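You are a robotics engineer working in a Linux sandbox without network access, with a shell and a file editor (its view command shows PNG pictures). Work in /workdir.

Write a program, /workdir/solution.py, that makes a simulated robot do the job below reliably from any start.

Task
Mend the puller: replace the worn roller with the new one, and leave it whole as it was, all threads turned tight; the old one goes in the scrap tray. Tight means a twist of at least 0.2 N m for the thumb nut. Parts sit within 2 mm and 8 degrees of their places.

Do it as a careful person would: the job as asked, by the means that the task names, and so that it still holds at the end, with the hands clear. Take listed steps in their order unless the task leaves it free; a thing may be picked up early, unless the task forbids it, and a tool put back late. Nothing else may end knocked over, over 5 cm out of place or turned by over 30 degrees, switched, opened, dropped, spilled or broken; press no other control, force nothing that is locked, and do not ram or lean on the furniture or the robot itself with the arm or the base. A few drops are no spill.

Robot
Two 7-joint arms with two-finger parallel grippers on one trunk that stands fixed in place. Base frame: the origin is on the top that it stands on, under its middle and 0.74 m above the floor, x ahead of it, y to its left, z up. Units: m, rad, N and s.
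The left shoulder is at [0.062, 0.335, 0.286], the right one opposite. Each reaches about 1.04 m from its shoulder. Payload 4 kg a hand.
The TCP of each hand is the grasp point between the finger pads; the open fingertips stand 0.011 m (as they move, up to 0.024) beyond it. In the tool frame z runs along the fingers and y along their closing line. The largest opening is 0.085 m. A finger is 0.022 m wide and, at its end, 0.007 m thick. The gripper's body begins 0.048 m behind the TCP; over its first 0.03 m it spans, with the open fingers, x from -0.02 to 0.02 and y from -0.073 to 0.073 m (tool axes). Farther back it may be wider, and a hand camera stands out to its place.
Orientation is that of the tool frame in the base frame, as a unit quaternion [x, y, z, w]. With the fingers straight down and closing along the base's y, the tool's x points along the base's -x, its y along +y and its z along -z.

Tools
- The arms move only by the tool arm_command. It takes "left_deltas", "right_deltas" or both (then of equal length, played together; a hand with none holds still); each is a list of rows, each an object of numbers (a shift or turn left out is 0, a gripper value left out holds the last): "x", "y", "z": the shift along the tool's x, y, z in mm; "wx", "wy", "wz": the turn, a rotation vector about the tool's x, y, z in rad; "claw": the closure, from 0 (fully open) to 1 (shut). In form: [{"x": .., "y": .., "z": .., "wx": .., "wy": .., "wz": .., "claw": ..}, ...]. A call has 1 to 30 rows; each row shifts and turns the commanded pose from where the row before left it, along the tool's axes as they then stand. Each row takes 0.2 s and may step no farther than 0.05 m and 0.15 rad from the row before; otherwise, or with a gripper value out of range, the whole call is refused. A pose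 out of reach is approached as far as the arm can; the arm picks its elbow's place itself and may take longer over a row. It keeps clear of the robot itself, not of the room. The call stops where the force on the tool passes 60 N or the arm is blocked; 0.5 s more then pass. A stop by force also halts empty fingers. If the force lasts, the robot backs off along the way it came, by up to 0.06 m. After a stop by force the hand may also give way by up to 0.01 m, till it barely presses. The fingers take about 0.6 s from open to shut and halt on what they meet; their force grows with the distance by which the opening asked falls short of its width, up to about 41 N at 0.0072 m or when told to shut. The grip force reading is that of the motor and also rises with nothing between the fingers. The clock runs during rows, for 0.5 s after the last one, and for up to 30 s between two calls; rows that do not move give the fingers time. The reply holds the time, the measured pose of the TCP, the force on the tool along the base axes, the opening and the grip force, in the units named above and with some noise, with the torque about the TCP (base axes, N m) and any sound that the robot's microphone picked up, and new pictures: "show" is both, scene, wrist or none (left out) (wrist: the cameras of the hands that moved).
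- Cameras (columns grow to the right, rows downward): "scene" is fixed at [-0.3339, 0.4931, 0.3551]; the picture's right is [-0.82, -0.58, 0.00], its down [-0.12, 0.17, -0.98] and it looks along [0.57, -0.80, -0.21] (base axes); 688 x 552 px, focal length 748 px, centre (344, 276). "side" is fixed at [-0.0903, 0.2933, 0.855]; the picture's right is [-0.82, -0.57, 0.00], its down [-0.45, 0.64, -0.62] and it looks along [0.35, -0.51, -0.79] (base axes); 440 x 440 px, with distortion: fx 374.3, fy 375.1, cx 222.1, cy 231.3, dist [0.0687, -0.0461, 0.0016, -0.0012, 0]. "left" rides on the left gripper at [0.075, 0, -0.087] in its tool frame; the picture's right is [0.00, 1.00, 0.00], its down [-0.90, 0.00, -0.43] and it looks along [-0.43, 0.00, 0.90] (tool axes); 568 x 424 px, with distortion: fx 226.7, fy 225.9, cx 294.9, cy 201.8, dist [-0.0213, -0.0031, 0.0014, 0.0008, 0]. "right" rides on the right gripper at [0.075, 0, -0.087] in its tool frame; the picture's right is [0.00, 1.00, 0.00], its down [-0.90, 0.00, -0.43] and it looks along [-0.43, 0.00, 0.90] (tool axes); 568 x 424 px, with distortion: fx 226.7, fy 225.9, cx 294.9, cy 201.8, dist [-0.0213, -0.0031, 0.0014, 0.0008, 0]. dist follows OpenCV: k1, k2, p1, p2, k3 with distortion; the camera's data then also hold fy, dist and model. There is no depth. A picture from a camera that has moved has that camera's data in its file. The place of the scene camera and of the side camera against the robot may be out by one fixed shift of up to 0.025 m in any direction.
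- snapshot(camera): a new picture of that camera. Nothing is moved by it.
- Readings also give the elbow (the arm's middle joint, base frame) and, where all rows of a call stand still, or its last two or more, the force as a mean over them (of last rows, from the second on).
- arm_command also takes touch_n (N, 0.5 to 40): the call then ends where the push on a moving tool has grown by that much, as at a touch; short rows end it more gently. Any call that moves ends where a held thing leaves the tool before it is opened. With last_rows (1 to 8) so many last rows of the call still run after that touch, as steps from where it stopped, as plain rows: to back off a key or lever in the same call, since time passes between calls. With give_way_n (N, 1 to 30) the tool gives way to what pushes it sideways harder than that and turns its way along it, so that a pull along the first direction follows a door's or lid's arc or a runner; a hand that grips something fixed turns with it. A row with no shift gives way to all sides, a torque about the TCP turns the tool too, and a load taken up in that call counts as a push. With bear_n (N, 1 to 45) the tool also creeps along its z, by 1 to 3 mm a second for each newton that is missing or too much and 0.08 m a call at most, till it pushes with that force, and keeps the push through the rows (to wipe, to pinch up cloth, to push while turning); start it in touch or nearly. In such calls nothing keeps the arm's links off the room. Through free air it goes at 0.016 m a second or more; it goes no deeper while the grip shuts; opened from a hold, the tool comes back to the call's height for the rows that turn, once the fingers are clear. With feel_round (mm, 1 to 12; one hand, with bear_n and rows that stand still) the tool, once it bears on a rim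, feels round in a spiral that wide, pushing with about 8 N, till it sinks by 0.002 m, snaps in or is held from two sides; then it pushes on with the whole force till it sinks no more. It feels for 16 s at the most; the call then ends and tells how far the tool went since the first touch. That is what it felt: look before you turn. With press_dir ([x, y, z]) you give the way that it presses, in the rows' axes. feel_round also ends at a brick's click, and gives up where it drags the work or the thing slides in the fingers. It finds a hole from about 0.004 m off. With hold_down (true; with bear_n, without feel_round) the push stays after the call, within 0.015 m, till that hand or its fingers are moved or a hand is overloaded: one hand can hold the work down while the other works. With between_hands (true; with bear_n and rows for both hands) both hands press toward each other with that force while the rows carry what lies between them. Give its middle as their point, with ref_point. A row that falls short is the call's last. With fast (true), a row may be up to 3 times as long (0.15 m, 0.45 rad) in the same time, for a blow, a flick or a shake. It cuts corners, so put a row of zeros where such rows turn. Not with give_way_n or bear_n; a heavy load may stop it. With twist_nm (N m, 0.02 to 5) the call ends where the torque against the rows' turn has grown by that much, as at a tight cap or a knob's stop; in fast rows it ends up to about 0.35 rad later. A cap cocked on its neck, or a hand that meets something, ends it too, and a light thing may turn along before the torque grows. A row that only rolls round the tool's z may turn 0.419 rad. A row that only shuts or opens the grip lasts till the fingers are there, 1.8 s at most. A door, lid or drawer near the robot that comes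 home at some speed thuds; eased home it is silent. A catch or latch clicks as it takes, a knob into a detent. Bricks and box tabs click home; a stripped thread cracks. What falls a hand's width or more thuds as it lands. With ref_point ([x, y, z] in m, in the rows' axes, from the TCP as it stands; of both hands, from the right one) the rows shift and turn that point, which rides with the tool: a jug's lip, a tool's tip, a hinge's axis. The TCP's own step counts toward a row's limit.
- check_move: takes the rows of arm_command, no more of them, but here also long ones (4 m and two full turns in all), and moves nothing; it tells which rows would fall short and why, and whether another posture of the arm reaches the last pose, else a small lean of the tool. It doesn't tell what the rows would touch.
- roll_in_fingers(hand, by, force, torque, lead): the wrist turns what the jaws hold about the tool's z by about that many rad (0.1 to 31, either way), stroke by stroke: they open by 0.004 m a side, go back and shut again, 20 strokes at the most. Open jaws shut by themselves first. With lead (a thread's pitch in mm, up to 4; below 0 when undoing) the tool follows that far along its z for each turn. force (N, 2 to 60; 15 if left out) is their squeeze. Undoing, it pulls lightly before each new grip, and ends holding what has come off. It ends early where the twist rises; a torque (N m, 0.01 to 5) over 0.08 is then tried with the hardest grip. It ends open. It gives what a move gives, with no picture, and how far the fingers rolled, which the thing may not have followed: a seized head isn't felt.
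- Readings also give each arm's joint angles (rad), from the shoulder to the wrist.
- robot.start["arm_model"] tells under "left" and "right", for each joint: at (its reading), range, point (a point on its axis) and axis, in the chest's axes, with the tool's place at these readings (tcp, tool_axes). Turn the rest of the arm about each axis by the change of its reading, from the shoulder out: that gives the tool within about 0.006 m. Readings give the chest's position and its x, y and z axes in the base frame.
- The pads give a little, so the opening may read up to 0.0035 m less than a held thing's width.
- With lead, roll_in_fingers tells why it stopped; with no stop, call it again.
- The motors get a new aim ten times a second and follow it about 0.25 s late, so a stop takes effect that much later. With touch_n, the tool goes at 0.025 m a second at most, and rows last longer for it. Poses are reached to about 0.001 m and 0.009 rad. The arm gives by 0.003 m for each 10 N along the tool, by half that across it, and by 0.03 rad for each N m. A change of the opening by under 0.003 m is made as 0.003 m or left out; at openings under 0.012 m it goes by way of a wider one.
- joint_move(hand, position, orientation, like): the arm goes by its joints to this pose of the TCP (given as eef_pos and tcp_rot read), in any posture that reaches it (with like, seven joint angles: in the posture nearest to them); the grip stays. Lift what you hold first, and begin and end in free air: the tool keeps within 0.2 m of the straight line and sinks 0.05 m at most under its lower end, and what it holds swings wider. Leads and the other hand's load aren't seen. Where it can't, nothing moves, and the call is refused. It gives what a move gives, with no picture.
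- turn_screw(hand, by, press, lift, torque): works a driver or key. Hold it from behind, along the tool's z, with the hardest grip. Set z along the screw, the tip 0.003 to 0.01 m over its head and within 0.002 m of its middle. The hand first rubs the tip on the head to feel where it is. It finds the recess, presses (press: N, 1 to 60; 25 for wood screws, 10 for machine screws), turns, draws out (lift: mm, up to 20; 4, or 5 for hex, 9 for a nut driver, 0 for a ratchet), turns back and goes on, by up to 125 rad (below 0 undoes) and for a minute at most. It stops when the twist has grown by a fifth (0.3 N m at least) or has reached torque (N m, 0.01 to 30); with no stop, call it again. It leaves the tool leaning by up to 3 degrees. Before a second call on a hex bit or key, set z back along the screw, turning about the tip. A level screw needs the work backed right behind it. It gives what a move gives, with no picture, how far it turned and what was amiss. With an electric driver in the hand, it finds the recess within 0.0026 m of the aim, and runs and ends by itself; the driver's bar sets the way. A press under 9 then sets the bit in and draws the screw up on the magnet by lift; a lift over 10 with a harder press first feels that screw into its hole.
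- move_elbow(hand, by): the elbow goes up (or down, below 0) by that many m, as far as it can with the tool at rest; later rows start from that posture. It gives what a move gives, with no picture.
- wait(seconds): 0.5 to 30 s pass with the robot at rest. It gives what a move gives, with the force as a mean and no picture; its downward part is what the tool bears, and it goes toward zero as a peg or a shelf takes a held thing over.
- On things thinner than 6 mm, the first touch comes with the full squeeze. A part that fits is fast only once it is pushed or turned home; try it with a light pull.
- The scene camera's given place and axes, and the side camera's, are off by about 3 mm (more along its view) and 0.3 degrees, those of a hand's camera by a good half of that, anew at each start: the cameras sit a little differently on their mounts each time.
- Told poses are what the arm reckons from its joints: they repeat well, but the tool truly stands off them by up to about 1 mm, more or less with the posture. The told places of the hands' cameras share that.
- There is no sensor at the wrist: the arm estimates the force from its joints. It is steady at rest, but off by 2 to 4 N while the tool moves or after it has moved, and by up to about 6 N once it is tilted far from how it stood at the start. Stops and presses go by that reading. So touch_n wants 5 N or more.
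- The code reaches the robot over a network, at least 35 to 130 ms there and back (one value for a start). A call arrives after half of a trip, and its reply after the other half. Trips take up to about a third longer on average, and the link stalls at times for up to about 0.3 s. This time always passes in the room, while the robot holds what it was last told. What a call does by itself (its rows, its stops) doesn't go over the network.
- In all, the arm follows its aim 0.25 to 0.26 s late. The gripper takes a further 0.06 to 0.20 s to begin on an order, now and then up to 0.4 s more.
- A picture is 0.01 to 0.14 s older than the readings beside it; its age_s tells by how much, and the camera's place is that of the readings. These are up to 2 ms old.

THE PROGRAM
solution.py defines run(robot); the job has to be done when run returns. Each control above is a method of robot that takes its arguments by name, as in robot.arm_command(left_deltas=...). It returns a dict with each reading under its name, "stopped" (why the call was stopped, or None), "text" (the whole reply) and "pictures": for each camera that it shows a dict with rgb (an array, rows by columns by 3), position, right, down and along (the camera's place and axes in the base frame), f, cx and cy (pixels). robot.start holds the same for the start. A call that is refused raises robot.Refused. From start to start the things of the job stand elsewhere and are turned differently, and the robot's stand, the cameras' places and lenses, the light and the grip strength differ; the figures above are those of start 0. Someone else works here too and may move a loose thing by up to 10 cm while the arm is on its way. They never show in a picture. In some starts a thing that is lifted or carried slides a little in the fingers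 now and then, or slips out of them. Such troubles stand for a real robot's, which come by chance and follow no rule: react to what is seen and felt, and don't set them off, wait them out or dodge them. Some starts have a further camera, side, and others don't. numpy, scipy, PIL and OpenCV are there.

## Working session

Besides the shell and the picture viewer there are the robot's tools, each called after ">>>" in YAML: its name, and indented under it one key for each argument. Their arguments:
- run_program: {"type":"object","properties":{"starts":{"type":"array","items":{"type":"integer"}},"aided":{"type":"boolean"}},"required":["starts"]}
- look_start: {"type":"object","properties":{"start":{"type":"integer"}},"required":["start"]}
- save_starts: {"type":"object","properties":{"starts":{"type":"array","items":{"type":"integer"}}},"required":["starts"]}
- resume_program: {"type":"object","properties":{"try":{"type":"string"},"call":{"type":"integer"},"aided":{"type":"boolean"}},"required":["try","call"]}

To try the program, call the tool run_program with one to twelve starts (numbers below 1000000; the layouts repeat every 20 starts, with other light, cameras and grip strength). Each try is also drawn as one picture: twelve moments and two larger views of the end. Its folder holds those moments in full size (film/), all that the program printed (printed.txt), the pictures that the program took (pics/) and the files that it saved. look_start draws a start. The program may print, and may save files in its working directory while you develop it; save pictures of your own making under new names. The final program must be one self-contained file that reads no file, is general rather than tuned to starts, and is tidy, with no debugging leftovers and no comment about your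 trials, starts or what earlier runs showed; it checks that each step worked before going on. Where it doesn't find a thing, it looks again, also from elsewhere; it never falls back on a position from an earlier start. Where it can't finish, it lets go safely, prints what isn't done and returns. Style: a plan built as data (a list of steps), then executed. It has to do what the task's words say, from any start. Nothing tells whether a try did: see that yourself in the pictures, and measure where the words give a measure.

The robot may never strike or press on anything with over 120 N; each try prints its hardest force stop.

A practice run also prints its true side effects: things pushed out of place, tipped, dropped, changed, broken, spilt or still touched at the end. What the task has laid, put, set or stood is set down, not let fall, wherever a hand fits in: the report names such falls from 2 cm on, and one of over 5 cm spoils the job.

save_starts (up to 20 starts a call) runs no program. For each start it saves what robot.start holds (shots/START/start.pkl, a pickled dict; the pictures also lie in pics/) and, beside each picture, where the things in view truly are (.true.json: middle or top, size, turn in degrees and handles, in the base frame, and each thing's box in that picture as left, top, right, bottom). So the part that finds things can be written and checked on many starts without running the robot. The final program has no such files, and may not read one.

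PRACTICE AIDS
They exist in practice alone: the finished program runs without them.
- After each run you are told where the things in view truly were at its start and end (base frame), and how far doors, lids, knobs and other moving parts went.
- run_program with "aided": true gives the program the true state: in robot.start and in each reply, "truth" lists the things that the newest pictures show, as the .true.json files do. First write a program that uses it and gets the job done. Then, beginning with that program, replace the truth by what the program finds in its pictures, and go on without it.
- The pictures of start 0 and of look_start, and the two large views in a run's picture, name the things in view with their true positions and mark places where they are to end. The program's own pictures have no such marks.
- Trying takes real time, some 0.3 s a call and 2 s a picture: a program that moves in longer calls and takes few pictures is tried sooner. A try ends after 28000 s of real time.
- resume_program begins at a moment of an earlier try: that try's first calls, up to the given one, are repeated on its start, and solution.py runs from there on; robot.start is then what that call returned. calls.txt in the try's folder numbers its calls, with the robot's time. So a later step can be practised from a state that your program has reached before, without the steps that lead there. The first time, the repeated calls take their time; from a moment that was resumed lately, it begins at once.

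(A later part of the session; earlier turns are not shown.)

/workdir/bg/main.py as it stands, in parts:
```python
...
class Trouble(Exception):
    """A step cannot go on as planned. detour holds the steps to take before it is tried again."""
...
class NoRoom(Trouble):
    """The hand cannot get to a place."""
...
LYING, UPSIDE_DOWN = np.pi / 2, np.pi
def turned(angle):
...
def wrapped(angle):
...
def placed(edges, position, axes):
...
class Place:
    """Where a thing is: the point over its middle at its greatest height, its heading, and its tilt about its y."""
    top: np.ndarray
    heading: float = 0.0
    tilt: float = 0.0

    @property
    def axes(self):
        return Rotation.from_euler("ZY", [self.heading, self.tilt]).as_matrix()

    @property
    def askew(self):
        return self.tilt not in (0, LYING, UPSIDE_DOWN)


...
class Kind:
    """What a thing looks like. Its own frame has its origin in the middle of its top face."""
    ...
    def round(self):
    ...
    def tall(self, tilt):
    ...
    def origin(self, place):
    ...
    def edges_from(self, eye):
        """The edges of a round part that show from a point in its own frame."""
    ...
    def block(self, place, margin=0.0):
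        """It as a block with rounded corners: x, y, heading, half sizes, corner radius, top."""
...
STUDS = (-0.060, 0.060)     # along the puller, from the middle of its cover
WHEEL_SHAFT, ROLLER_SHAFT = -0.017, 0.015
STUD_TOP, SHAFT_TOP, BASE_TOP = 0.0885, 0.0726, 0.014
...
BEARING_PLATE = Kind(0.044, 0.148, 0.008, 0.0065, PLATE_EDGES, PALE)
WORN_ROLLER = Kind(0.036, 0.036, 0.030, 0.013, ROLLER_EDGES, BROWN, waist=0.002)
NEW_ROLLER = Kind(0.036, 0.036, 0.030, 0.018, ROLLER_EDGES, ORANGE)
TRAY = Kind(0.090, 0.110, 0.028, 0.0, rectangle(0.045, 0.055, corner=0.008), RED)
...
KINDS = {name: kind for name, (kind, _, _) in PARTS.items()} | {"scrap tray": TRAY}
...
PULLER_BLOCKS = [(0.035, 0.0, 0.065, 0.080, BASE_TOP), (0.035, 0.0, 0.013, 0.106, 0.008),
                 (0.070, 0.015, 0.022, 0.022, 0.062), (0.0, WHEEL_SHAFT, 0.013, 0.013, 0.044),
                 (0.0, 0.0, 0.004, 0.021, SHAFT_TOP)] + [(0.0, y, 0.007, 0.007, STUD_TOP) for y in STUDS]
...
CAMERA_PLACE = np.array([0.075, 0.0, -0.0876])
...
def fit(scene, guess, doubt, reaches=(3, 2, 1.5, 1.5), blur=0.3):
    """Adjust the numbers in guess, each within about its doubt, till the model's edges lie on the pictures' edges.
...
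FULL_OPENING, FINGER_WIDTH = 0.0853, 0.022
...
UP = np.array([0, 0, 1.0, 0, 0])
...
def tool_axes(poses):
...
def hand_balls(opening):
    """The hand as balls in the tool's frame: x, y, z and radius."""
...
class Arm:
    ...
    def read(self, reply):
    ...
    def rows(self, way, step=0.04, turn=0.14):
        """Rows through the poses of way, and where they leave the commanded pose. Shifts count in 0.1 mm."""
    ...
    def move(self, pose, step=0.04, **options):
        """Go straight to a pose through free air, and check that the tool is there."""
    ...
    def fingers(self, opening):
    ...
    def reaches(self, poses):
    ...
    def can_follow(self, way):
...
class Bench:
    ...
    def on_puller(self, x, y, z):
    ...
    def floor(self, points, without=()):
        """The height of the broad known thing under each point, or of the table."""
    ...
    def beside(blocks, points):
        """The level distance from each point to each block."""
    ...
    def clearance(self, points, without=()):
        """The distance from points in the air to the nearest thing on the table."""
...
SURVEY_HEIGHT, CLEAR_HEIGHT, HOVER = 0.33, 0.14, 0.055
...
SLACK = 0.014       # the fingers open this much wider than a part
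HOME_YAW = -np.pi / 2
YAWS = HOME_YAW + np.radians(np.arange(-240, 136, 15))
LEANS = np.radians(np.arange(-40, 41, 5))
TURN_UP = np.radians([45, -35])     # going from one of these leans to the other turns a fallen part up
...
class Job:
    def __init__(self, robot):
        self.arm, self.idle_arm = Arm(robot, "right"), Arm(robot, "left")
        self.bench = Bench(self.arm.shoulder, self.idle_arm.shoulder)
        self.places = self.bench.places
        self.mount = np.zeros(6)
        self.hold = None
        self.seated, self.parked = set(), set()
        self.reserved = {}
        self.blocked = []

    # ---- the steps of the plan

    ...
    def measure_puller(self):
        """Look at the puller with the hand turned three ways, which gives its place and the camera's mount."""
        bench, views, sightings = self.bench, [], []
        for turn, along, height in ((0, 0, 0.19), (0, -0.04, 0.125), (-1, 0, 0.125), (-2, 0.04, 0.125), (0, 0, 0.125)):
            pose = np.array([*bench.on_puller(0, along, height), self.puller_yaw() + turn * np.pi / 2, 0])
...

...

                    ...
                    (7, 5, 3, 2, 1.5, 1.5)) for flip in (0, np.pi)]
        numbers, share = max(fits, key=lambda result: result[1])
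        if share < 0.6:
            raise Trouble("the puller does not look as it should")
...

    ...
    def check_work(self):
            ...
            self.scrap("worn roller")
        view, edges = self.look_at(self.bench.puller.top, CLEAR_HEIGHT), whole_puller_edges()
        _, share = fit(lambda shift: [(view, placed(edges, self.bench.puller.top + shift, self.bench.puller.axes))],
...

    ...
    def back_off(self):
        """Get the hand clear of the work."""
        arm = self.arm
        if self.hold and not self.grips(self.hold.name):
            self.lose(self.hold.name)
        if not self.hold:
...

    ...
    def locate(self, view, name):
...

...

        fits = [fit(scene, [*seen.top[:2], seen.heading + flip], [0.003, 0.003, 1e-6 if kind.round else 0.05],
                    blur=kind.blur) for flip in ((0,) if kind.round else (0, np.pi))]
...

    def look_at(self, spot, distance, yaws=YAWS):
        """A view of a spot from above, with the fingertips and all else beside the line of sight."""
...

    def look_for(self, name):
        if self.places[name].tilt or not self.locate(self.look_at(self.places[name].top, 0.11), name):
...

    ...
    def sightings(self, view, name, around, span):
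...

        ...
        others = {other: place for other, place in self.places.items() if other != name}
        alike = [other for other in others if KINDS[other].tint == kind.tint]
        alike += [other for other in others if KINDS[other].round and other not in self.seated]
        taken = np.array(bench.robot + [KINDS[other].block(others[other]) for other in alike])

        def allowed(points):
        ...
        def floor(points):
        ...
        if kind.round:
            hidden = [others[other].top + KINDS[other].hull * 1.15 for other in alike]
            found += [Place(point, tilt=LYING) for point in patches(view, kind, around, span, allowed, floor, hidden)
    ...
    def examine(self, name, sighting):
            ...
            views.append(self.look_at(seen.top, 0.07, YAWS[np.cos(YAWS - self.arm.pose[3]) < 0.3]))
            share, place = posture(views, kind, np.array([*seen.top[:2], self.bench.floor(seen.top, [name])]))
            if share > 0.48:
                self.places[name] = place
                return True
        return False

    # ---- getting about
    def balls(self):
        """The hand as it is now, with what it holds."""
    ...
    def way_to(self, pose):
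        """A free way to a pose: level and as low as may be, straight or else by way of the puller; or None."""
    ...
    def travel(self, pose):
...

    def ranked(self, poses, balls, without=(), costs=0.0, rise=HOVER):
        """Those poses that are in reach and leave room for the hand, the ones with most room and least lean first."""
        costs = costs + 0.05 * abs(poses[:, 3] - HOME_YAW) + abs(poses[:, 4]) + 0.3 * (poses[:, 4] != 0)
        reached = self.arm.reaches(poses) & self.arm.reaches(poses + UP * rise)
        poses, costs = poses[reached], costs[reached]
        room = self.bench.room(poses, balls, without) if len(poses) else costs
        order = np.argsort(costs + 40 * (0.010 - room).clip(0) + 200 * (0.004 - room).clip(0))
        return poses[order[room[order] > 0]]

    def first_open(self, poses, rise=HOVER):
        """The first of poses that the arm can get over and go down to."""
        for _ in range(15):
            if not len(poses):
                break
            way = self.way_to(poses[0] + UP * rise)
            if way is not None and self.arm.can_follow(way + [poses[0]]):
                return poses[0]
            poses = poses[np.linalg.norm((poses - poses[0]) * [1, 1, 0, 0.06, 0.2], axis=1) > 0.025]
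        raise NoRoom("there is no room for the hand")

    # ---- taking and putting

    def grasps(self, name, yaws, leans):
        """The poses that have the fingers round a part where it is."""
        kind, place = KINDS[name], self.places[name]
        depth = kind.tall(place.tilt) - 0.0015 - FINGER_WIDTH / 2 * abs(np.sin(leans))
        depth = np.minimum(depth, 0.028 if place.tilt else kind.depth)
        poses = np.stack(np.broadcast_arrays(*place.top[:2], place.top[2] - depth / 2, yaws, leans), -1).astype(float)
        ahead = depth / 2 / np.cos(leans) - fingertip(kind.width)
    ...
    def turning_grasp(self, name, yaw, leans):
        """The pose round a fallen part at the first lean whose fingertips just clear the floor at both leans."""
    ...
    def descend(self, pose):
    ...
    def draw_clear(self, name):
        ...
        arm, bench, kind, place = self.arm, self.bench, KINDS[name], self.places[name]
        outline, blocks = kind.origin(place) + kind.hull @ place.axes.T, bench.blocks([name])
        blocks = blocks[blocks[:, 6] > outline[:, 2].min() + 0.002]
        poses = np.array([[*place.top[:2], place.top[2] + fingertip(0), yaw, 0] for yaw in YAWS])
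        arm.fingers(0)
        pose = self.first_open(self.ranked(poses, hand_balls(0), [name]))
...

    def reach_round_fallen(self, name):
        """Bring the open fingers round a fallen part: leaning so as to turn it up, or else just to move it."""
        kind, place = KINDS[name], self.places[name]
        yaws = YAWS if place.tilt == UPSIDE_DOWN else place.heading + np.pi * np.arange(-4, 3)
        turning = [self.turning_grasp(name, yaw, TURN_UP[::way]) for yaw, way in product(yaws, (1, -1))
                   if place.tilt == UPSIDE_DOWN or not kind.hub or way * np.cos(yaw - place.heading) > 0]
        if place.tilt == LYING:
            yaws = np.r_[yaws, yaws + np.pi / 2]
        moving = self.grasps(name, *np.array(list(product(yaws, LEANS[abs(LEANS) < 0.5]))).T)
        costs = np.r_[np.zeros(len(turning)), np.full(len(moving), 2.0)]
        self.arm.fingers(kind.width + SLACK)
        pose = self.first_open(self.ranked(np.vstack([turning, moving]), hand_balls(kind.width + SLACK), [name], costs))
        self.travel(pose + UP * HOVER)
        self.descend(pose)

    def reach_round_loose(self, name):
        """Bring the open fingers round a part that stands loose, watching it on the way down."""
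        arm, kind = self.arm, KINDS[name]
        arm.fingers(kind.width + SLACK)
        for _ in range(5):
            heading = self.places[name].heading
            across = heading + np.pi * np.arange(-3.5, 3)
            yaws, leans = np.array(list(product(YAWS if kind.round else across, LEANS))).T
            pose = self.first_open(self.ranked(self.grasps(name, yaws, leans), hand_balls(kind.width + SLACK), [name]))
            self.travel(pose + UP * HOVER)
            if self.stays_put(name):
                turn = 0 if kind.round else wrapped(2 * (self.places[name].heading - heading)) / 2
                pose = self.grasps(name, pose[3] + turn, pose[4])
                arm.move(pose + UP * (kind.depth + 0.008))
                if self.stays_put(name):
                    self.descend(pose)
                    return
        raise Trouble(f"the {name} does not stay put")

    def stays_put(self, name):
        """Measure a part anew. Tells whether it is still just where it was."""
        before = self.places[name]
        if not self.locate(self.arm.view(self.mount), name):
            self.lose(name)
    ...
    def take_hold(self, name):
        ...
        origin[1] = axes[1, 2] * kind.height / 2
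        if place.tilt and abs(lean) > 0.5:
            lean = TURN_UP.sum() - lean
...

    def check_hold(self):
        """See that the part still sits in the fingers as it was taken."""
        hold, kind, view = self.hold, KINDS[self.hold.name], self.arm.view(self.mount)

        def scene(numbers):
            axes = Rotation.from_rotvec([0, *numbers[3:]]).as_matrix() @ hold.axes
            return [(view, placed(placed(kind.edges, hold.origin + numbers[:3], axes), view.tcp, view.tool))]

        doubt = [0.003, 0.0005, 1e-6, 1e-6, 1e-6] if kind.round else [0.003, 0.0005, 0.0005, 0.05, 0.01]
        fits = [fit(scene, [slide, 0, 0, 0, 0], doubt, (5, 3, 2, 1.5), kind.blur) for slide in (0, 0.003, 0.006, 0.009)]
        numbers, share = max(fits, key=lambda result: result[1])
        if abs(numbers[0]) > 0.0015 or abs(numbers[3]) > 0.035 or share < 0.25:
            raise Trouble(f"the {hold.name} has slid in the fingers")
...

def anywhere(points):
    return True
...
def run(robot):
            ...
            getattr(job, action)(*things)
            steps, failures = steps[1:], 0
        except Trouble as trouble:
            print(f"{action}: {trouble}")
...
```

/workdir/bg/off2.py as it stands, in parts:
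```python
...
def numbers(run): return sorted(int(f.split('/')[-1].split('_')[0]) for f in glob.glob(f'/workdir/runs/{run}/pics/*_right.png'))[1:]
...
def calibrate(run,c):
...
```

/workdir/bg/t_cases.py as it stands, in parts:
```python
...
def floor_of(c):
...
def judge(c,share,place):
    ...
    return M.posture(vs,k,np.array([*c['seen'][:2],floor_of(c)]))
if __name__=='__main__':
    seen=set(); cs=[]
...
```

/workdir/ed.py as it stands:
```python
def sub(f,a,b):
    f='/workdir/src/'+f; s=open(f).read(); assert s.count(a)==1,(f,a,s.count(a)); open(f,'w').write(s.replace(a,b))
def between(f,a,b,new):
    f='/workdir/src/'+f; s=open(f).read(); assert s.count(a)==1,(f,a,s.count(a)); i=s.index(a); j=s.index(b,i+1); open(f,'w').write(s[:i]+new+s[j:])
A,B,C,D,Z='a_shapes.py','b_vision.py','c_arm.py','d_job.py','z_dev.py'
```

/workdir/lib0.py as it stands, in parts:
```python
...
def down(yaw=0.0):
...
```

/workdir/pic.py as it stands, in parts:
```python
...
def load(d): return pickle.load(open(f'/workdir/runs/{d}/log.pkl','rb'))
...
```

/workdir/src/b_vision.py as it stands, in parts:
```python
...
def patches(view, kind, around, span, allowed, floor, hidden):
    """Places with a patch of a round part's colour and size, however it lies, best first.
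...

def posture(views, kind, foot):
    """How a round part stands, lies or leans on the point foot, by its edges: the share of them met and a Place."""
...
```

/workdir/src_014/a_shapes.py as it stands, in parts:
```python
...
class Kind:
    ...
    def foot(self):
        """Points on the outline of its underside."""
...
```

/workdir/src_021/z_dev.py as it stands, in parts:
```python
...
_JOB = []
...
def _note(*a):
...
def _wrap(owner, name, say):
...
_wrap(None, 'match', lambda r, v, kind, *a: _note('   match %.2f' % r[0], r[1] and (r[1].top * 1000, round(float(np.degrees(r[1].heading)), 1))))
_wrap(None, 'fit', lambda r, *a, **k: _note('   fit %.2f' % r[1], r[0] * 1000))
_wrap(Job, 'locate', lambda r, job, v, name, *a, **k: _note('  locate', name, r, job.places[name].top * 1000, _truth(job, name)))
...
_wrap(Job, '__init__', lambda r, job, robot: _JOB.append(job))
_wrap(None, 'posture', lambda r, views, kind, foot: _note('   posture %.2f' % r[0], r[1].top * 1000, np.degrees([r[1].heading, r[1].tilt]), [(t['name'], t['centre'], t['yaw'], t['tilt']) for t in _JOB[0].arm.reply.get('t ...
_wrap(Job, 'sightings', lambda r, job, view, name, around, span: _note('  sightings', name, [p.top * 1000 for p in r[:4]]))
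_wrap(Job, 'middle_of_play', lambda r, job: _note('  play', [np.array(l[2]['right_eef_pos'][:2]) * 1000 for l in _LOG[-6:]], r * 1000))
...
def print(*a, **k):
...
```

```bash
cd /workdir; python3 - <<'E'
from ed import *
sub(A,'Kind(0.036, 0.036, 0.030, 0.013,','Kind(0.036, 0.036, 0.030, 0.018,')
sub(A,'''    @property
    def radius(self):''','''    @property
    def smooth(self):
        return self.round and self.blur < 1

    @property
    def radius(self):''')
sub(D,'''        self.blocked = []
''','''        self.blocked = []
        self.tried, self.failed = [], []    # the poses chosen in this attempt at a step, and in those before it
''')
sub(D,'''        arm = self.arm
        if self.hold and not self.grips''','''        arm = self.arm
        self.tried, self.failed = [], self.failed + self.tried
        if self.hold and not self.grips''')
sub(D,'''            steps, failures = steps[1:], 0
''','''            steps, failures, job.tried, job.failed = steps[1:], 0, [], []
''')
between(D,'    def ranked(','    # ---- taking and putting','''    def ranked(self, poses, balls, without=(), costs=0.0, rise=HOVER):
        """Those poses that are in reach and leave room for the hand: roomy, upright and untried ones first."""
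        costs = costs + 0.05 * abs(poses[:, 3] - HOME_YAW) + abs(poses[:, 4]) + 0.3 * (poses[:, 4] != 0)
        costs = costs + 0.25 * sum(alike(poses, pose) for pose in self.failed)
        reached = self.arm.reaches(poses) & self.arm.reaches(poses + UP * rise)
        poses, costs = poses[reached], costs[reached]
        room = self.bench.room(poses, balls, without) if len(poses) else costs
        order = np.argsort(costs + 40 * (0.010 - room).clip(0) + 200 * (0.004 - room).clip(0))
        return poses[order[room[order] > 0]]

    def first_open(self, poses, rise=HOVER):
        """The first of poses that the arm can get over and go down to."""
        for _ in range(15):
            if not len(poses):
                break
            way = self.way_to(poses[0] + UP * rise)
            if way is not None and self.arm.can_follow(way + [poses[0]]):
                self.tried.append(poses[0])
                return poses[0]
            poses = poses[~alike(poses, poses[0])]
        raise NoRoom("there is no room for the hand")

''')
sub(D,'''def anywhere(points):''','''def alike(poses, pose):
    return np.linalg.norm((poses - pose) * [1, 1, 0.3, 0.06, 0.2], axis=1) < 0.025


def anywhere(points):''')
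sub(D,'''        alike = [other for other in others if KINDS[other].tint == kind.tint]
        alike += [other for other in others if KINDS[other].round and other not in self.seated]
        taken = np.array(bench.robot + [KINDS[other].block(others[other]) for other in alike])
''','''        rivals = [other for other in others
                  if KINDS[other].tint == kind.tint or KINDS[other].round and other not in self.seated]
        taken = np.array(bench.robot + [KINDS[other].block(others[other]) for other in rivals])
''')
sub(D,'KINDS[other].hull * 1.15 for other in alike]','KINDS[other].hull * 1.15 for other in rivals]')
between(D,'    def look_at(','    def look_for(','''    def hiding(self, spot, poses):
        """How much something stands between a spot and the camera at each pose, from 0 (not at all) to 1.5."""
        eyes = poses[..., :3] + tool_axes(poses) @ CAMERA_PLACE
        return 60 * (0.015 - self.bench.clearance(np.linspace(spot, eyes, 9)[2:]).min(0)).clip(0, 0.025)

    def look_at(self, spot, distance, yaws=YAWS):
        """A view of a spot from above, with the fingertips and all else beside the line of sight."""
        further, yaws, leans = np.array(list(product((0, 0.035, 0.07), yaws, LEANS))).T
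        poses = np.stack(np.broadcast_arrays(*spot, yaws, leans), -1)
        axes = tool_axes(poses)
        poses[:, :3] -= 0.025 * axes[..., 0] + (distance + further[:, None]) * axes[..., 2]
        costs = 5 * further + self.hiding(spot, poses)
        self.travel(self.first_open(self.ranked(poses, self.balls() + [0, 0, 0, 0.008], costs=costs, rise=0), rise=0))
        return self.arm.view(self.mount)

''')
sub(D,'self.look_at(self.bench.puller.top, CLEAR_HEIGHT)','self.look_at(self.bench.on_puller(0, 0, STUD_TOP), 0.055)')
sub(D,'''    def grasps(self, name, yaws, leans):
        """The poses that have the fingers round a part where it is."""
        kind, place = KINDS[name], self.places[name]
        depth = kind.tall(place.tilt) - 0.0015 - FINGER_WIDTH / 2 * abs(np.sin(leans))
        depth = np.minimum(depth, 0.028 if place.tilt else kind.depth)
''','''    def grasps(self, name, yaws, leans, shares=1.0):
        """The poses that have the fingers round a part where it is, down to at most shares of its height."""
        kind, place = KINDS[name], self.places[name]
        depth = kind.tall(place.tilt) - 0.0015 - FINGER_WIDTH / 2 * abs(np.sin(leans))
        depth = np.minimum(depth, np.minimum(shares * kind.tall(place.tilt), 0.028 if place.tilt else kind.depth))
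''')
between(D,'    def reach_round_fallen(','    def stays_put(','''    def reach_round_fallen(self, name):
        """Bring the open fingers round a fallen part: leaning so as to turn it up, or else just to move it."""
        kind, place = KINDS[name], self.places[name]
        yaws = YAWS if np.sin(place.tilt) < 0.4 else place.heading + np.pi * np.arange(-4, 3)
        turning = [self.turning_grasp(name, yaw, TURN_UP[::way]) for yaw, way in product(yaws, (1, -1))
                   if place.tilt == UPSIDE_DOWN or place.tilt == LYING
                   and (not kind.hub or way * np.cos(yaw - place.heading) > 0)]
        if np.sin(place.tilt) > 0.9:
            yaws = np.r_[yaws, yaws + np.pi / 2]
        yaws, leans, shares = np.array(list(product(yaws, LEANS[abs(LEANS) < 0.55], (1, 0.65)))).T
        poses = np.vstack([*turning, self.grasps(name, yaws, leans, shares)])
        costs = np.r_[np.zeros(len(turning)), 4 - 2 * shares]
        self.arm.fingers(kind.width + SLACK)
        pose = self.first_open(self.ranked(poses, hand_balls(kind.width + SLACK), [name], costs))
        self.travel(pose + UP * HOVER)
        self.descend(pose)

    def reach_round_loose(self, name):
        """Bring the open fingers round a part that stands loose, watching it on the way down."""
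        arm, kind = self.arm, KINDS[name]
        arm.fingers(kind.width + SLACK)
        for _ in range(5):
            place, just_over = self.places[name], UP * (kind.depth + 0.008)
            across = place.heading + np.pi * np.arange(-3.5, 3)
            poses = self.grasps(name, *np.array(list(product(YAWS if kind.round else across, LEANS))).T)
            costs = 0.2 * self.hiding(place.top, poses + just_over)
            pose = self.first_open(self.ranked(poses, hand_balls(kind.width + SLACK), [name], costs))
            self.travel(pose + UP * HOVER)
            if self.stays_put(name):
                turn = 0 if kind.round else wrapped(2 * (self.places[name].heading - place.heading)) / 2
                pose = self.grasps(name, pose[3] + turn, pose[4])
                arm.move(pose + just_over)
                if self.hiding(place.top, arm.pose) or self.stays_put(name):
                    self.descend(pose)
                    return
        raise Trouble(f"the {name} does not stay put")

''')
sub(D,'if place.tilt and abs(lean) > 0.5:','if place.tilt and abs(lean) > 0.56:')
sub(D,'''        outline, blocks = kind.origin(place) + kind.hull @ place.axes.T, bench.blocks([name])
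        blocks = blocks[blocks[:, 6] > outline[:, 2].min() + 0.002]
''','''        outline, blocks = kind.origin(place) + kind.hull @ place.axes.T, bench.blocks([name])
        underneath = (bench.beside(blocks, place.top) < 0) & (blocks[:, 6] < outline[:, 2].min() + 0.002)
        blocks = blocks[~underneath]
''')
between(D,'    def check_hold(','        numbers, share = max(fits, key=lambda result: result[1])\n        if abs(numbers[0])','''    def check_hold(self):
        """See that the part still sits in the fingers as it was taken."""
        hold, kind, view = self.hold, KINDS[self.hold.name], self.arm.view(self.mount)
        edges = kind.edges_from((CAMERA_PLACE - hold.origin) @ hold.axes) if kind.smooth else kind.edges

        def scene(numbers):
            axes = Rotation.from_rotvec([0, *numbers[3:]]).as_matrix() @ hold.axes
            return [(view, placed(placed(edges, hold.origin + numbers[:3], axes), view.tcp, view.tool))]

        doubt = [0.003, 0.0005, 0, 0, 0] if kind.round else [0.003, 0.0005, 0.0005, 0.05, 0.01]
        fits = [fit(scene, [slide, 0, 0, 0, 0], doubt, (5, 3, 2, 1.5), kind.blur) for slide in (0, 0.003, 0.006, 0.009)]
''')
sub(D,'[0.003, 0.003, 1e-6 if kind.round else 0.05]','[0.003, 0.003, 0 if kind.round else 0.05]')
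E
sleep 420; cat bg/out.txt
```

```text
(no output)
```

```bash
cd /workdir; python3 - <<'E'
from ed import *
between(A,'PULLER_BLOCKS = [','TRAY_BLOCKS = [(0.0, 0.0','''PULLER_BLOCKS = [(0.035, 0.0, 0.065, 0.080, BASE_TOP), (0.070, 0.015, 0.022, 0.022, 0.062),
                 (0.0, WHEEL_SHAFT, 0.013, 0.013, 0.044), (0.0, 0.0, 0.004, 0.021, SHAFT_TOP)]
PULLER_BLOCKS += [(0.0, y, 0.007, 0.007, STUD_TOP) for y in STUDS]
PULLER_BLOCKS += [(0.035, y, 0.013, 0.013, 0.008) for y in (-0.093, 0.093)]
''')
E
sleep 300; cat bg/out.txt; ps aux | grep t_ask | head -3
```

```text
179 1065.5049595832825
agent     9025  0.0  0.0   4320  2648 ?        S    22:06   0:00 grep t_ask
```

```bash
cd /workdir; cat > t_ask2.py <<'E'
from t_cases import *
cs,R=pickle.load(open('bg/ask.pkl','rb')); rows=[]; none=[]
for c,(s,a) in zip(cs,R):
    j,err=judge(c,s[1],s[2]); t=c['truth']; k=M.KINDS[c['name']]
    if j=='none': none.append((round(s[1],2),round(a[1],2),c['name'][-6:],c['run'][-3:],c['views'][1]['n'])); continue
    mid=a[2].top-[0,0,k.tall(a[2].tilt)/2]
    rows.append((a[0]-s[0],f"{c['run'][-3:]} {c['views'][1]['n']} {c['name'][-9:]} {j} err {err:.1f} | settled {s[0]:.0f} {s[1]:.2f} askew {a[0]:.0f} {a[1]:.2f} tilt {np.degrees(a[2].tilt):.0f} err {np.linalg.norm(mid-t['centre'])*1000:.1f}",j,s[1]))
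for r in sorted(rows)[::-1][:22]: print(r[1])
print('--- bad or low settled'); [print(r[1]) for r in rows if (r[2].startswith('BAD') or r[3]<0.55) and r not in sorted(rows)[::-1][:22]]
print(len(rows),'settled shares of ok',np.percentile([r[3] for r in rows if r[2].startswith('ok')],[0,5,10,25,50]).round(2).tolist())
print(sorted(none,key=lambda x:-x[1])[:14],len(none))
E
python3 t_ask2.py
```

```text
108 619 rn roller BAD U t0 h15 err 6.3 | settled -2 0.33 askew 46 0.75 tilt -1 err 1.0
103 292 rn roller BAD U t0 h15 err 5.7 | settled -8 0.27 askew 37 0.67 tilt -1 err 0.4
129 575 rn roller BAD U t0 h15 err 3.2 | settled -6 0.30 askew 30 0.61 tilt 7 err 2.4
107 79 thumb nut BAD L t0 h15 err 4.2 | settled 12 0.47 askew 43 0.93 tilt -2 err 0.6
108 95 thumb nut ok U t22 h10 err 2.0 | settled 14 0.54 askew 37 0.84 tilt 25 err 1.9
136 476 ft spacer BAD U t0 h7 err 0.6 | settled 10 0.48 askew 33 0.76 tilt 3 err 0.7
107 192 thumb nut BAD L t0 h68 err 20.9 | settled 2 0.38 askew 24 0.54 tilt 111 err 51.3
100 136 thumb nut BAD L t44 h12 err 4.0 | settled 21 0.56 askew 42 0.91 tilt 44 err 1.6
108 227 thumb nut ok L t90 h13 err 1.8 | settled 32 0.73 askew 50 0.80 tilt 91 err 1.9
135 258 ht spacer ok U t0 h7 err 0.7 | settled 33 1.00 askew 46 0.94 tilt 5 err 2.8
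107 270 thumb nut BAD L t0 h68 err 25.8 | settled 2 0.37 askew 13 0.52 tilt 70 err 45.2
133 111 thumb nut ok U t0 h8 err 0.2 | settled 24 0.68 askew 35 0.82 tilt 4 err 0.8
102 116 thumb nut ok U t0 h8 err 0.0 | settled 28 0.73 askew 38 0.85 tilt 4 err 0.6
101 299 thumb nut ok U t180 h8 err 0.3 | settled 37 0.64 askew 46 0.72 tilt 175 err 1.6
108 253 thumb nut ok U t0 h8 err 0.9 | settled 32 0.77 askew 41 0.90 tilt 5 err 0.8
101 348 thumb nut ok U t0 h8 err 0.3 | settled 22 0.65 askew 31 0.77 tilt 7 err 1.3
135 216 ht spacer ok L t90 h8 err 0.5 | settled 35 0.80 askew 43 0.91 tilt 72 err 3.1
136 577 ft spacer ok U t0 h7 err 0.2 | settled 40 0.86 askew 48 0.96 tilt 1 err 0.8
105 216 thumb nut ok U t0 h8 err 0.6 | settled 33 0.78 askew 40 0.89 tilt 5 err 1.2
102 187 ft spacer ok L t90 h8 err 0.6 | settled 32 0.75 askew 39 0.84 tilt 95 err 0.8
110 159 thumb nut ok U t0 h8 err 0.3 | settled 34 0.81 askew 41 0.90 tilt -4 err 0.9
t60 352 thumb nut ok U t0 h11 err 0.5 | settled 11 0.50 askew 18 0.59 tilt 3 err 3.3
--- bad or low settled
t60 426 thumb nut BAD U t0 h11 err 3.1 | settled 22 0.57 askew 20 0.63 tilt 6 err 0.9
104 462 rn roller ok L t90 h18 err 0.4 | settled 17 0.50 askew 13 0.46 tilt 57 err 8.9
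107 580 thumb nut BAD L t0 h68 err 23.6 | settled 6 0.41 askew 4 0.40 tilt 61 err 57.0
121 164 mall gear ok U t0 h5 err 0.4 | settled 10 0.50 askew 14 0.56 tilt 20 err 1.2
124 529 thumb nut BAD U t0 h8 err 6.5 | settled 13 0.45 askew 19 0.61 tilt 6 err 1.6
136 299 ht spacer BAD U t0 h46 err 13.5 | settled 5 0.41 askew 8 0.45 tilt 74 err 50.8
136 390 ht spacer BAD U t0 h46 err 15.2 | settled 4 0.40 askew 7 0.44 tilt 77 err 36.6
120 settled shares of ok [0.5, 0.57, 0.63, 0.72, 0.79]
[(0.92, 0.97, 'spacer', '109', 162), (0.95, 0.97, 'spacer', '126', 157), (0.7, 0.81, 'l gear', '109', 211), (0.53, 0.81, 'roller', '109', 371), (0.67, 0.74, 'l gear', '135', 536), (0.68, 0.69, 'roller', '104', 513), (0.62, 0.69, 'spacer', '136', 448), (0.6, 0.66, 'mb nut', '102', 666), (0.42, 0.64, 'spacer', '136', 326), (0.62, 0.64, 'spacer', '136', 404), (0.47, 0.56, 'spacer', '136', 363), (0.6, 0.55, 'roller', '109', 297), (0.6, 0.55, 'spacer', '136', 506), (0.42, 0.55, 'spacer', '136', 677)] 59
```

```bash
cd /workdir; python3 - <<'E'
from ed import *
s=open('src/b_vision.py').read(); i=s.index('def posture(')
open('src/b_vision.py','w').write(s[:i]+'''def posture(views, kind, spot, floor):
    """How a round part stands, lies or leans near a spot, by its edges in some views. Gives a Place, or None."""
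    def trial(place):
        doubt = [0.003, 0.003, 0.003 * place.askew, 0.3 * (place.tilt % np.pi > 0), 0.2 * place.askew]
        for reaches in ((7, 5, 3), (2, 1.5)):
            shapes = [kind.edges_from((view.eye - kind.origin(place)) @ place.axes) for view in views]

            def scene(numbers):
                there = Place(numbers[:3], *numbers[3:])
                return [(view, placed(edges, kind.origin(there), there.axes)) for view, edges in zip(views, shapes)]

            numbers, share = fit(scene, [*place.top, place.heading, place.tilt], doubt, reaches, kind.blur)
            place = Place(numbers[:3], *numbers[3:])
        return (share - 0.35) * sum(map(len, shapes)), share, place

    def best(spots, ways, rise=0.0):
        return max((trial(Place(np.array([*spot[:2], floor(spot) + rise + kind.tall(tilt)]), heading, tilt))
                    for spot, (heading, tilt) in product(spots, ways)), key=lambda result: result[0])

    spots = [spot] + [spot + 0.007 * turned(angle)[:, 0] for angle in np.arange(6) * np.pi / 3]
    headings, ends = np.arange(12) * np.pi / 6, 2 if kind.hub else 1
    resting = [(0.0, tilt) for tilt in (0.0, UPSIDE_DOWN)[:ends]] + list(product(headings[:6 * ends], [LYING]))
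    leaning = list(product(headings[::2], np.radians([20, 55, 125, 160])[:2 * ends]))
    settled = best(spots, resting)
    if settled[1] < 0.78:
        _, share, askew = best(spots, leaning, 0.003)
        settled = max(settled, best([askew.top], resting), key=lambda result: result[0])
        if share > max(0.6, settled[1] + 0.14):
            return askew
    return settled[2] if settled[1] > 0.48 else None
''')
sub(D,'''            share, place = posture(views, kind, np.array([*seen.top[:2], self.bench.floor(seen.top, [name])]))
            if share > 0.48:
                self.places[name] = place
                return True
        return False
''','''            self.places[name] = posture(views, kind, seen.top, lambda spot: self.bench.floor(spot, [name])) or lost
        return self.places[name] is not lost
''')
sub(D,'np.sin(place.tilt) < 0.4','abs(np.sin(place.tilt)) < 0.4')
sub(D,'np.sin(place.tilt) > 0.9','abs(np.sin(place.tilt)) > 0.9')
between(Z,"_wrap(None, 'posture'","_wrap(Job, 'sightings'","""_wrap(None, 'posture', lambda r, views, kind, foot, floor: _note('   posture', r and (r.top * 1000, np.degrees([r.heading, r.tilt])), [(t['name'], t['centre'], t['yaw'], t['tilt']) for t in _JOB[0].arm.reply.get('truth') or [] if 'centre' in t and np.linalg.norm(t['centre'][:2] - foot[:2]) < 0.02]))
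""")
sub(Z,"""_wrap(None, 'fit', lambda r, *a, **k: _note(""","""_wrap(None, 'fit', lambda r, scene, *a, **k: 'posture' not in scene.__qualname__ and _note(""")
E
python3 build.py dev; cat > t_ask.py <<'E'
from t_cases import *
import off2
def one(c):
    k=M.KINDS[c['name']]; vs=[view(s,c['mount']) for s in c['views']]
    return M.posture(vs,k,c['seen'],lambda p:floor_of(c))
if __name__=='__main__':
    for run,c,pairs,t in (('021_start212',(.24,.075),[(310,313),(254,259),(283,287)],[.185,.103,.026]),('021_start215',(.14,.075),[(255,261),(287,294)],[.024,.066,.02])):
        mount,_,_=off2.calibrate(run,c)
        for pr in pairs:
            vs=[off2.view(run,n,mount) for n in pr]; fl=0.014 if pr[0] in (254,283) else 0
            p=M.patches(vs[0],M.WORN_ROLLER,np.array([.225,.11,0] if fl else t),0.025,M.anywhere,lambda p:fl,[])
            pl=M.posture(vs,M.WORN_ROLLER,p[0],lambda p:fl); print(run,pr,pl and (pl.top*1000,np.degrees([pl.heading,pl.tilt]),pl.askew))
    cs,R0=pickle.load(open('bg/ask.pkl','rb')); cs=[c for c,(s,a) in zip(cs,R0) if c['truth'] and s[1]<0.78 and c['truth']['centre'][2]<0.04]
    for c,pl in zip(cs,Pool(2).map(one,cs)):
        j,err=judge(c,0,pl) if pl else ('None',0)
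        if not j.startswith('ok') or pl.askew: print(c['run'][-3:],c['views'][1]['n'],c['name'],j,'%.1f'%err,pl and (pl.askew,round(np.degrees(pl.tilt))))
    print(len(cs))
E
OMP_NUM_THREADS=1 OPENBLAS_NUM_THREADS=1 timeout 575 python3 t_ask.py
```

```text
021_start212 (310, 313) (array([184.7, 104.3,  44.5]), array([176.9,  11.4]), True)
021_start212 (254, 259) (array([222.9, 108.2,  50. ]), array([163.8,  90. ]), False)
021_start212 (283, 287) (array([218.1,  99.2,  50. ]), array([-1.8, 90. ]), False)
021_start215 (255, 261) (array([23. , 66.7, 37.9]), array([241.9,  16.6]), True)
021_start215 (287, 294) (array([21.8, 63.7, 30. ]), array([0., 0.]), False)
t60 426 right thumb nut BAD U t0 h11 3.1 (False, 90)
100 136 left thumb nut BAD L t44 h12 1.4 (True, 44)
108 95 right thumb nut ok U t22 h10 1.9 (True, 25)
124 529 left thumb nut ok U t0 h8 1.6 (True, 6)
56
```

```bash
cd /workdir && ls && wc -l src/*.py && awk 'length > 120 {print FILENAME": "FNR}' src/*.py; ls runs | tail -5
```

```text
benches.pkl
bg
build.py
cases.pkl
dataset.py
drawb.py
ed.py
exp
kin.py
lib0.py
main.py
main_old.py
mast.py
mk_benches.py
mock.py
montage.py
movers.py
nt.sh
off.py
off2.py
ov.py
pic.py
pics
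rp.py
runs
shots
show.py
slides.py
solution.py
src
src_014
src_019
src_020
src_021
start0
summ.py
t_ask.py
t_ask2.py
t_b.py
t_cases.py
t_el.py
t_hold.py
t_loc.py
t_map.py
t_p.py
t_post.py
t_r.py
t_s.py
t_seat.py
t_x.py
t_y.py
tr.py
v
vis0.py
zoom.py
  256 src/a_shapes.py
  205 src/b_vision.py
  231 src/c_arm.py
  807 src/d_job.py
   93 src/z_dev.py
 1592 total
src/z_dev.py: 31
src/z_dev.py: 36
src/z_dev.py: 38
src/z_dev.py: 56
src/z_dev.py: 57
src/z_dev.py: 58
src/z_dev.py: 60
src/z_dev.py: 61
src/z_dev.py: 62
src/z_dev.py: 63
src/z_dev.py: 66
src/z_dev.py: 67
src/z_dev.py: 68
021_start213
021_start215
021_start216
021_start217
021_start219
```

```bash
cd /workdir && cat src/a_shapes.py
```

```text
"""Mend the elastic puller: take it apart, swap the worn roller for the new one, build it up again.

The right arm does all the work and sees with its own camera. Lengths are in m, angles in rad.
"""
from dataclasses import dataclass
from itertools import product

import cv2
import numpy as np
from scipy import ndimage
from scipy.spatial.transform import Rotation

PLAN = [
    ("make_room",),
    ("survey",),
    ("measure_puller",),
    ("reserve_room", "gear cover"),
    ("reserve_room", "bearing plate"),
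    ("unscrew", "right thumb nut"),
    ("take_off", "right thumb nut"),
    ("unscrew", "left thumb nut"),
    ("take_off", "left thumb nut"),
    ("take_off", "gear cover"),
    ("take_off", "right spacer"),
    ("take_off", "left spacer"),
    ("take_off", "small gear"),
    ("take_off", "large gear"),
    ("take_off", "bearing plate"),
    ("scrap", "worn roller"),
    ("put_on", "new roller"),
    ("put_on", "bearing plate"),
    ("put_on", "large gear"),
    ("put_on", "small gear"),
    ("put_on", "left spacer"),
    ("put_on", "right spacer"),
    ("put_on", "gear cover"),
    ("put_on", "left thumb nut"),
    ("put_on", "right thumb nut"),
    ("screw_tight", "left thumb nut"),
    ("screw_tight", "right thumb nut"),
    ("check_work",),
    ("withdraw",),
]
ATTEMPTS, ALL_ATTEMPTS = 12, 80     # how often one step, and all steps together, may fail


class Trouble(Exception):
    """A step cannot go on as planned. detour holds the steps to take before it is tried again."""
    detour = ()


class NotSeen(Trouble):
    """A thing is nowhere to be seen."""


class NoRoom(Trouble):
    """The hand cannot get to a place."""


# ---------------------------------------------------------------- the things

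SAMPLES = (np.arange(9) + 0.5) / 9
LYING, UPSIDE_DOWN = np.pi / 2, np.pi


def turned(angle):
    return Rotation.from_euler("z", angle).as_matrix()


def wrapped(angle):
    return (angle + np.pi) % (2 * np.pi) - np.pi


def ring(radius, pieces, z=0.0, y=0.0):
    """A circular edge, as an array [piece, sample, point or outward normal, xyz]."""
    angle = (np.arange(pieces)[:, None] + SAMPLES) * 2 * np.pi / pieces
    normal = np.stack([np.cos(angle), np.sin(angle), 0 * angle], -1)
    return np.stack([normal * radius + [0, y, z], normal], -2)


def rectangle(half_x, half_y, z=0.0, x=0.0, corner=0.002):
    """The four edges of a rectangle without its corners, in the form that ring gives."""
    sides = []
    for normal in np.array([[1.0, 0, 0], [-1, 0, 0], [0, 1, 0], [0, -1, 0]]):
        out, half = (half_x, half_y - corner) if normal[0] else (half_y, half_x - corner)
        pieces = round(half / 0.004)
        along = ((np.arange(pieces)[:, None] + SAMPLES) / pieces * 2 - 1) * half
        points = normal * out + along[..., None] * np.cross([0, 0, 1], normal) + [x, 0, z]
        sides.append(np.stack([points, np.broadcast_to(normal, points.shape)], -2))
    return np.concatenate(sides)


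def placed(edges, position, axes):
    moved = edges @ axes.T
    moved[..., 0, :] += position
    return moved


@dataclass
class Place:
    """Where a thing is: the point over its middle at its greatest height, its heading, and its tilt about its y."""
    top: np.ndarray
    heading: float = 0.0
    tilt: float = 0.0

    @property
    def axes(self):
        return Rotation.from_euler("ZY", [self.heading, self.tilt]).as_matrix()

    @property
    def askew(self):
        return self.tilt not in (0, LYING, UPSIDE_DOWN)


@dataclass
class Kind:
    """What a thing looks like. Its own frame has its origin in the middle of its top face."""
    width: float
    length: float
    height: float
    depth: float        # how far the fingertips reach down its sides
    edges: np.ndarray   # the edges of its top face
    tint: tuple         # ranges of log(red / green), log(green / blue) and brightness
    blur: float = 0.3   # in pixels; teeth make a soft outline
    hub: tuple = None   # radius and height of a narrower foot
    waist: float = 0.0  # how deep it is worn round its middle

    @property
    def round(self):
        return self.width == self.length

    @property
    def smooth(self):
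        return self.round and self.blur < 1

    @property
    def radius(self):
        return np.linalg.norm(self.edges[..., 0, :2], axis=-1).max()

    @property
    def face(self):
        """Lines on its top face, between the outline and the bore."""
        if self.round:
            return np.concatenate([ring(share * self.width, 3) for share in (0.28, 0.35, 0.42)])
        return np.concatenate([rectangle(self.width / 2 - gap, self.length / 2 - gap) for gap in (0.003, 0.012)])

    @property
    def hull(self):
        """Points on its outline, at the top and at the foot."""
        outline = ring(self.width / 2, 16) if self.round else rectangle(self.width / 2, self.length / 2, corner=0)
        return np.concatenate([outline[:, 4, 0], outline[:, 4, 0] - [0, 0, self.height]])

    def tall(self, tilt):
        return self.height * abs(np.cos(tilt)) + self.width * abs(np.sin(tilt))

    def origin(self, place):
        return place.top - [0, 0, self.tall(place.tilt) / 2] + place.axes[:, 2] * self.height / 2

    def edges_from(self, eye):
        """The edges of a round part that show from a point in its own frame."""
        step = self.hub[1] - self.height if self.hub else -self.height
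        cylinders, edges = [(self.radius, 0.0, step)], []
        if eye[2] > 0:
            edges.append(self.edges[np.linalg.norm(self.edges[:, 4, 0, :2], axis=1) < 0.7 * self.radius])
        elif eye[2] < -self.height:
            edges.append(ring(BORE, 8, -self.height))
        if self.hub and eye[2] < step:
            cylinders.append((self.hub[0], step, -self.height))
        for radius, upper, lower in cylinders:
            for z, faces_eye in ((upper, upper == 0 and eye[2] > 0), (lower, eye[2] < lower)):
                rim = ring(radius, 16, z)
                edges.append(rim[faces_eye | (rim[:, 4, 1] @ eye > radius)])
            if np.hypot(*eye[:2]) > 2 * radius:
                for side in (-1, 1):
                    normal = turned(np.arctan2(eye[1], eye[0]) + side * np.arccos(radius / np.hypot(*eye[:2])))[:, 0]
                    pieces = round((upper - lower) / 0.004)
                    z = lower + (np.arange(pieces)[:, None] + SAMPLES) / pieces * (upper - lower)
                    worn = self.waist * np.sin(np.pi * z / self.height) ** 2
                    points = normal * (radius - worn[..., None]) + z[..., None] * [0, 0, 1]
                    edges.append(np.stack([points, np.broadcast_to(normal, points.shape)], -2))
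        return np.concatenate(edges)

    def block(self, place, margin=0.0):
        """It as a block with rounded corners: x, y, heading, half sizes, corner radius, top."""
        sizes = (0, 0, self.width / 2 + margin) if self.round else (self.width / 2, self.length / 2, margin)
        return (*place.top[:2], place.heading, *sizes, place.top[2])


GREEN = ((-2.0, -0.2), (0.1, 2.0), (25, 255))
ORANGE = ((0.35, 1.3), (0.3, 2.5), (50, 255))
RED = ((0.55, 3.0), (-0.7, 0.3), (20, 255))
BRASS = ((-0.15, 0.55), (0.1, 3.0), (20, 255))
BROWN = ((0.1, 0.6), (-0.05, 0.5), (15, 130))
BLACK = ((-0.3, 0.3), (-0.3, 0.3), (0, 85))
PALE = ((-0.15, 0.2), (-0.15, 0.3), (55, 255))

BORE = 0.0043
STUDS = (-0.060, 0.060)     # along the puller, from the middle of its cover
WHEEL_SHAFT, ROLLER_SHAFT = -0.017, 0.015
STUD_TOP, SHAFT_TOP, BASE_TOP = 0.0885, 0.0726, 0.014
THREAD_PITCH, THREAD_LENGTH = 0.00125, 0.0077
TRAY_FLOOR = 0.004

ROLLER_EDGES = np.concatenate([ring(0.018, 16), ring(0.008, 12), ring(BORE, 8)])
PLATE_EDGES = np.concatenate(
    [rectangle(0.022, 0.074)] + [ring(BORE, 6, y=y) for y in (*STUDS, WHEEL_SHAFT, ROLLER_SHAFT)])
NUT_EDGES = np.concatenate([ring(0.0135, 16, -0.0007), ring(0.0045, 8)])

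NUT = Kind(0.026, 0.026, 0.015, 0.012, NUT_EDGES, BRASS, hub=(0.008, 0.0045))
SPACER = Kind(0.0155, 0.0155, 0.014, 0.011, np.concatenate([ring(0.0076, 12), ring(BORE, 8)]), BLACK)
SMALL_GEAR = Kind(0.026, 0.026, 0.010, 0.008, np.concatenate([ring(0.0135, 10), ring(BORE, 8)]), BRASS, 1.3)
LARGE_GEAR = Kind(0.036, 0.036, 0.010, 0.008, np.concatenate([ring(0.0185, 10), ring(BORE, 8)]), PALE, 1.3)
COVER = Kind(0.044, 0.148, 0.008, 0.0065, PLATE_EDGES, GREEN)
BEARING_PLATE = Kind(0.044, 0.148, 0.008, 0.0065, PLATE_EDGES, PALE)
WORN_ROLLER = Kind(0.036, 0.036, 0.030, 0.018, ROLLER_EDGES, BROWN, waist=0.002)
NEW_ROLLER = Kind(0.036, 0.036, 0.030, 0.018, ROLLER_EDGES, ORANGE)
TRAY = Kind(0.090, 0.110, 0.028, 0.0, rectangle(0.045, 0.055, corner=0.008), RED)

# Each part's kind, and its seat: how far along the puller, and the height of its top.
PARTS = {
    "right thumb nut": (NUT, STUDS[0], 0.090),
    "left thumb nut": (NUT, STUDS[1], 0.090),
    "gear cover": (COVER, 0.0, 0.075),
    "right spacer": (SPACER, STUDS[0], 0.067),
    "left spacer": (SPACER, STUDS[1], 0.067),
    "small gear": (SMALL_GEAR, WHEEL_SHAFT, 0.063),
    "large gear": (LARGE_GEAR, ROLLER_SHAFT, 0.063),
    "bearing plate": (BEARING_PLATE, 0.0, 0.053),
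    "worn roller": (WORN_ROLLER, ROLLER_SHAFT, 0.044),
    "new roller": (NEW_ROLLER, ROLLER_SHAFT, 0.044),
}
KINDS = {name: kind for name, (kind, _, _) in PARTS.items()} | {"scrap tray": TRAY}


def whole_puller_edges():
    """The edges that show on the whole puller from above; its frame stands on the table under the cover."""
    cover = rectangle(0.022, 0.074, 0.075)
    base = rectangle(0.065, 0.080, BASE_TOP, x=0.035)[::2]
    edges = [cover[abs(cover[:, 4, 0, 0]) > 0.012], base[base[:, 4, 0, 0] > 0.035]]
    edges += [ring(BORE, 6, 0.075, y) for y in (WHEEL_SHAFT, ROLLER_SHAFT)]
    edges += [ring(0.0135, 12, 0.0893, y) for y in STUDS] + [ring(0.0032, 6, STUD_TOP, y) for y in STUDS]
    return np.concatenate(edges)


# The puller's fixed pieces and the tray as blocks: x, y, half sizes, top.
PULLER_BLOCKS = [(0.035, 0.0, 0.065, 0.080, BASE_TOP), (0.070, 0.015, 0.022, 0.022, 0.062),
                 (0.0, WHEEL_SHAFT, 0.013, 0.013, 0.044), (0.0, 0.0, 0.004, 0.021, SHAFT_TOP)]
PULLER_BLOCKS += [(0.0, y, 0.007, 0.007, STUD_TOP) for y in STUDS]
PULLER_BLOCKS += [(0.035, y, 0.013, 0.013, 0.008) for y in (-0.093, 0.093)]
TRAY_BLOCKS = [(0.0, 0.0, 0.045, 0.055, TRAY_FLOOR)] + [(x, 0.0, 0.002, 0.055, TRAY.height) for x in (-0.043, 0.043)]
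TRAY_BLOCKS += [(0.0, y, 0.045, 0.002, TRAY.height) for y in (-0.053, 0.053)]


def pieces_as_blocks(pieces, place):
    return [(*(place.top + turned(place.heading) @ [x, y, 0])[:2], place.heading, half_x, half_y, 0, top)
            for x, y, half_x, half_y, top in pieces]
```

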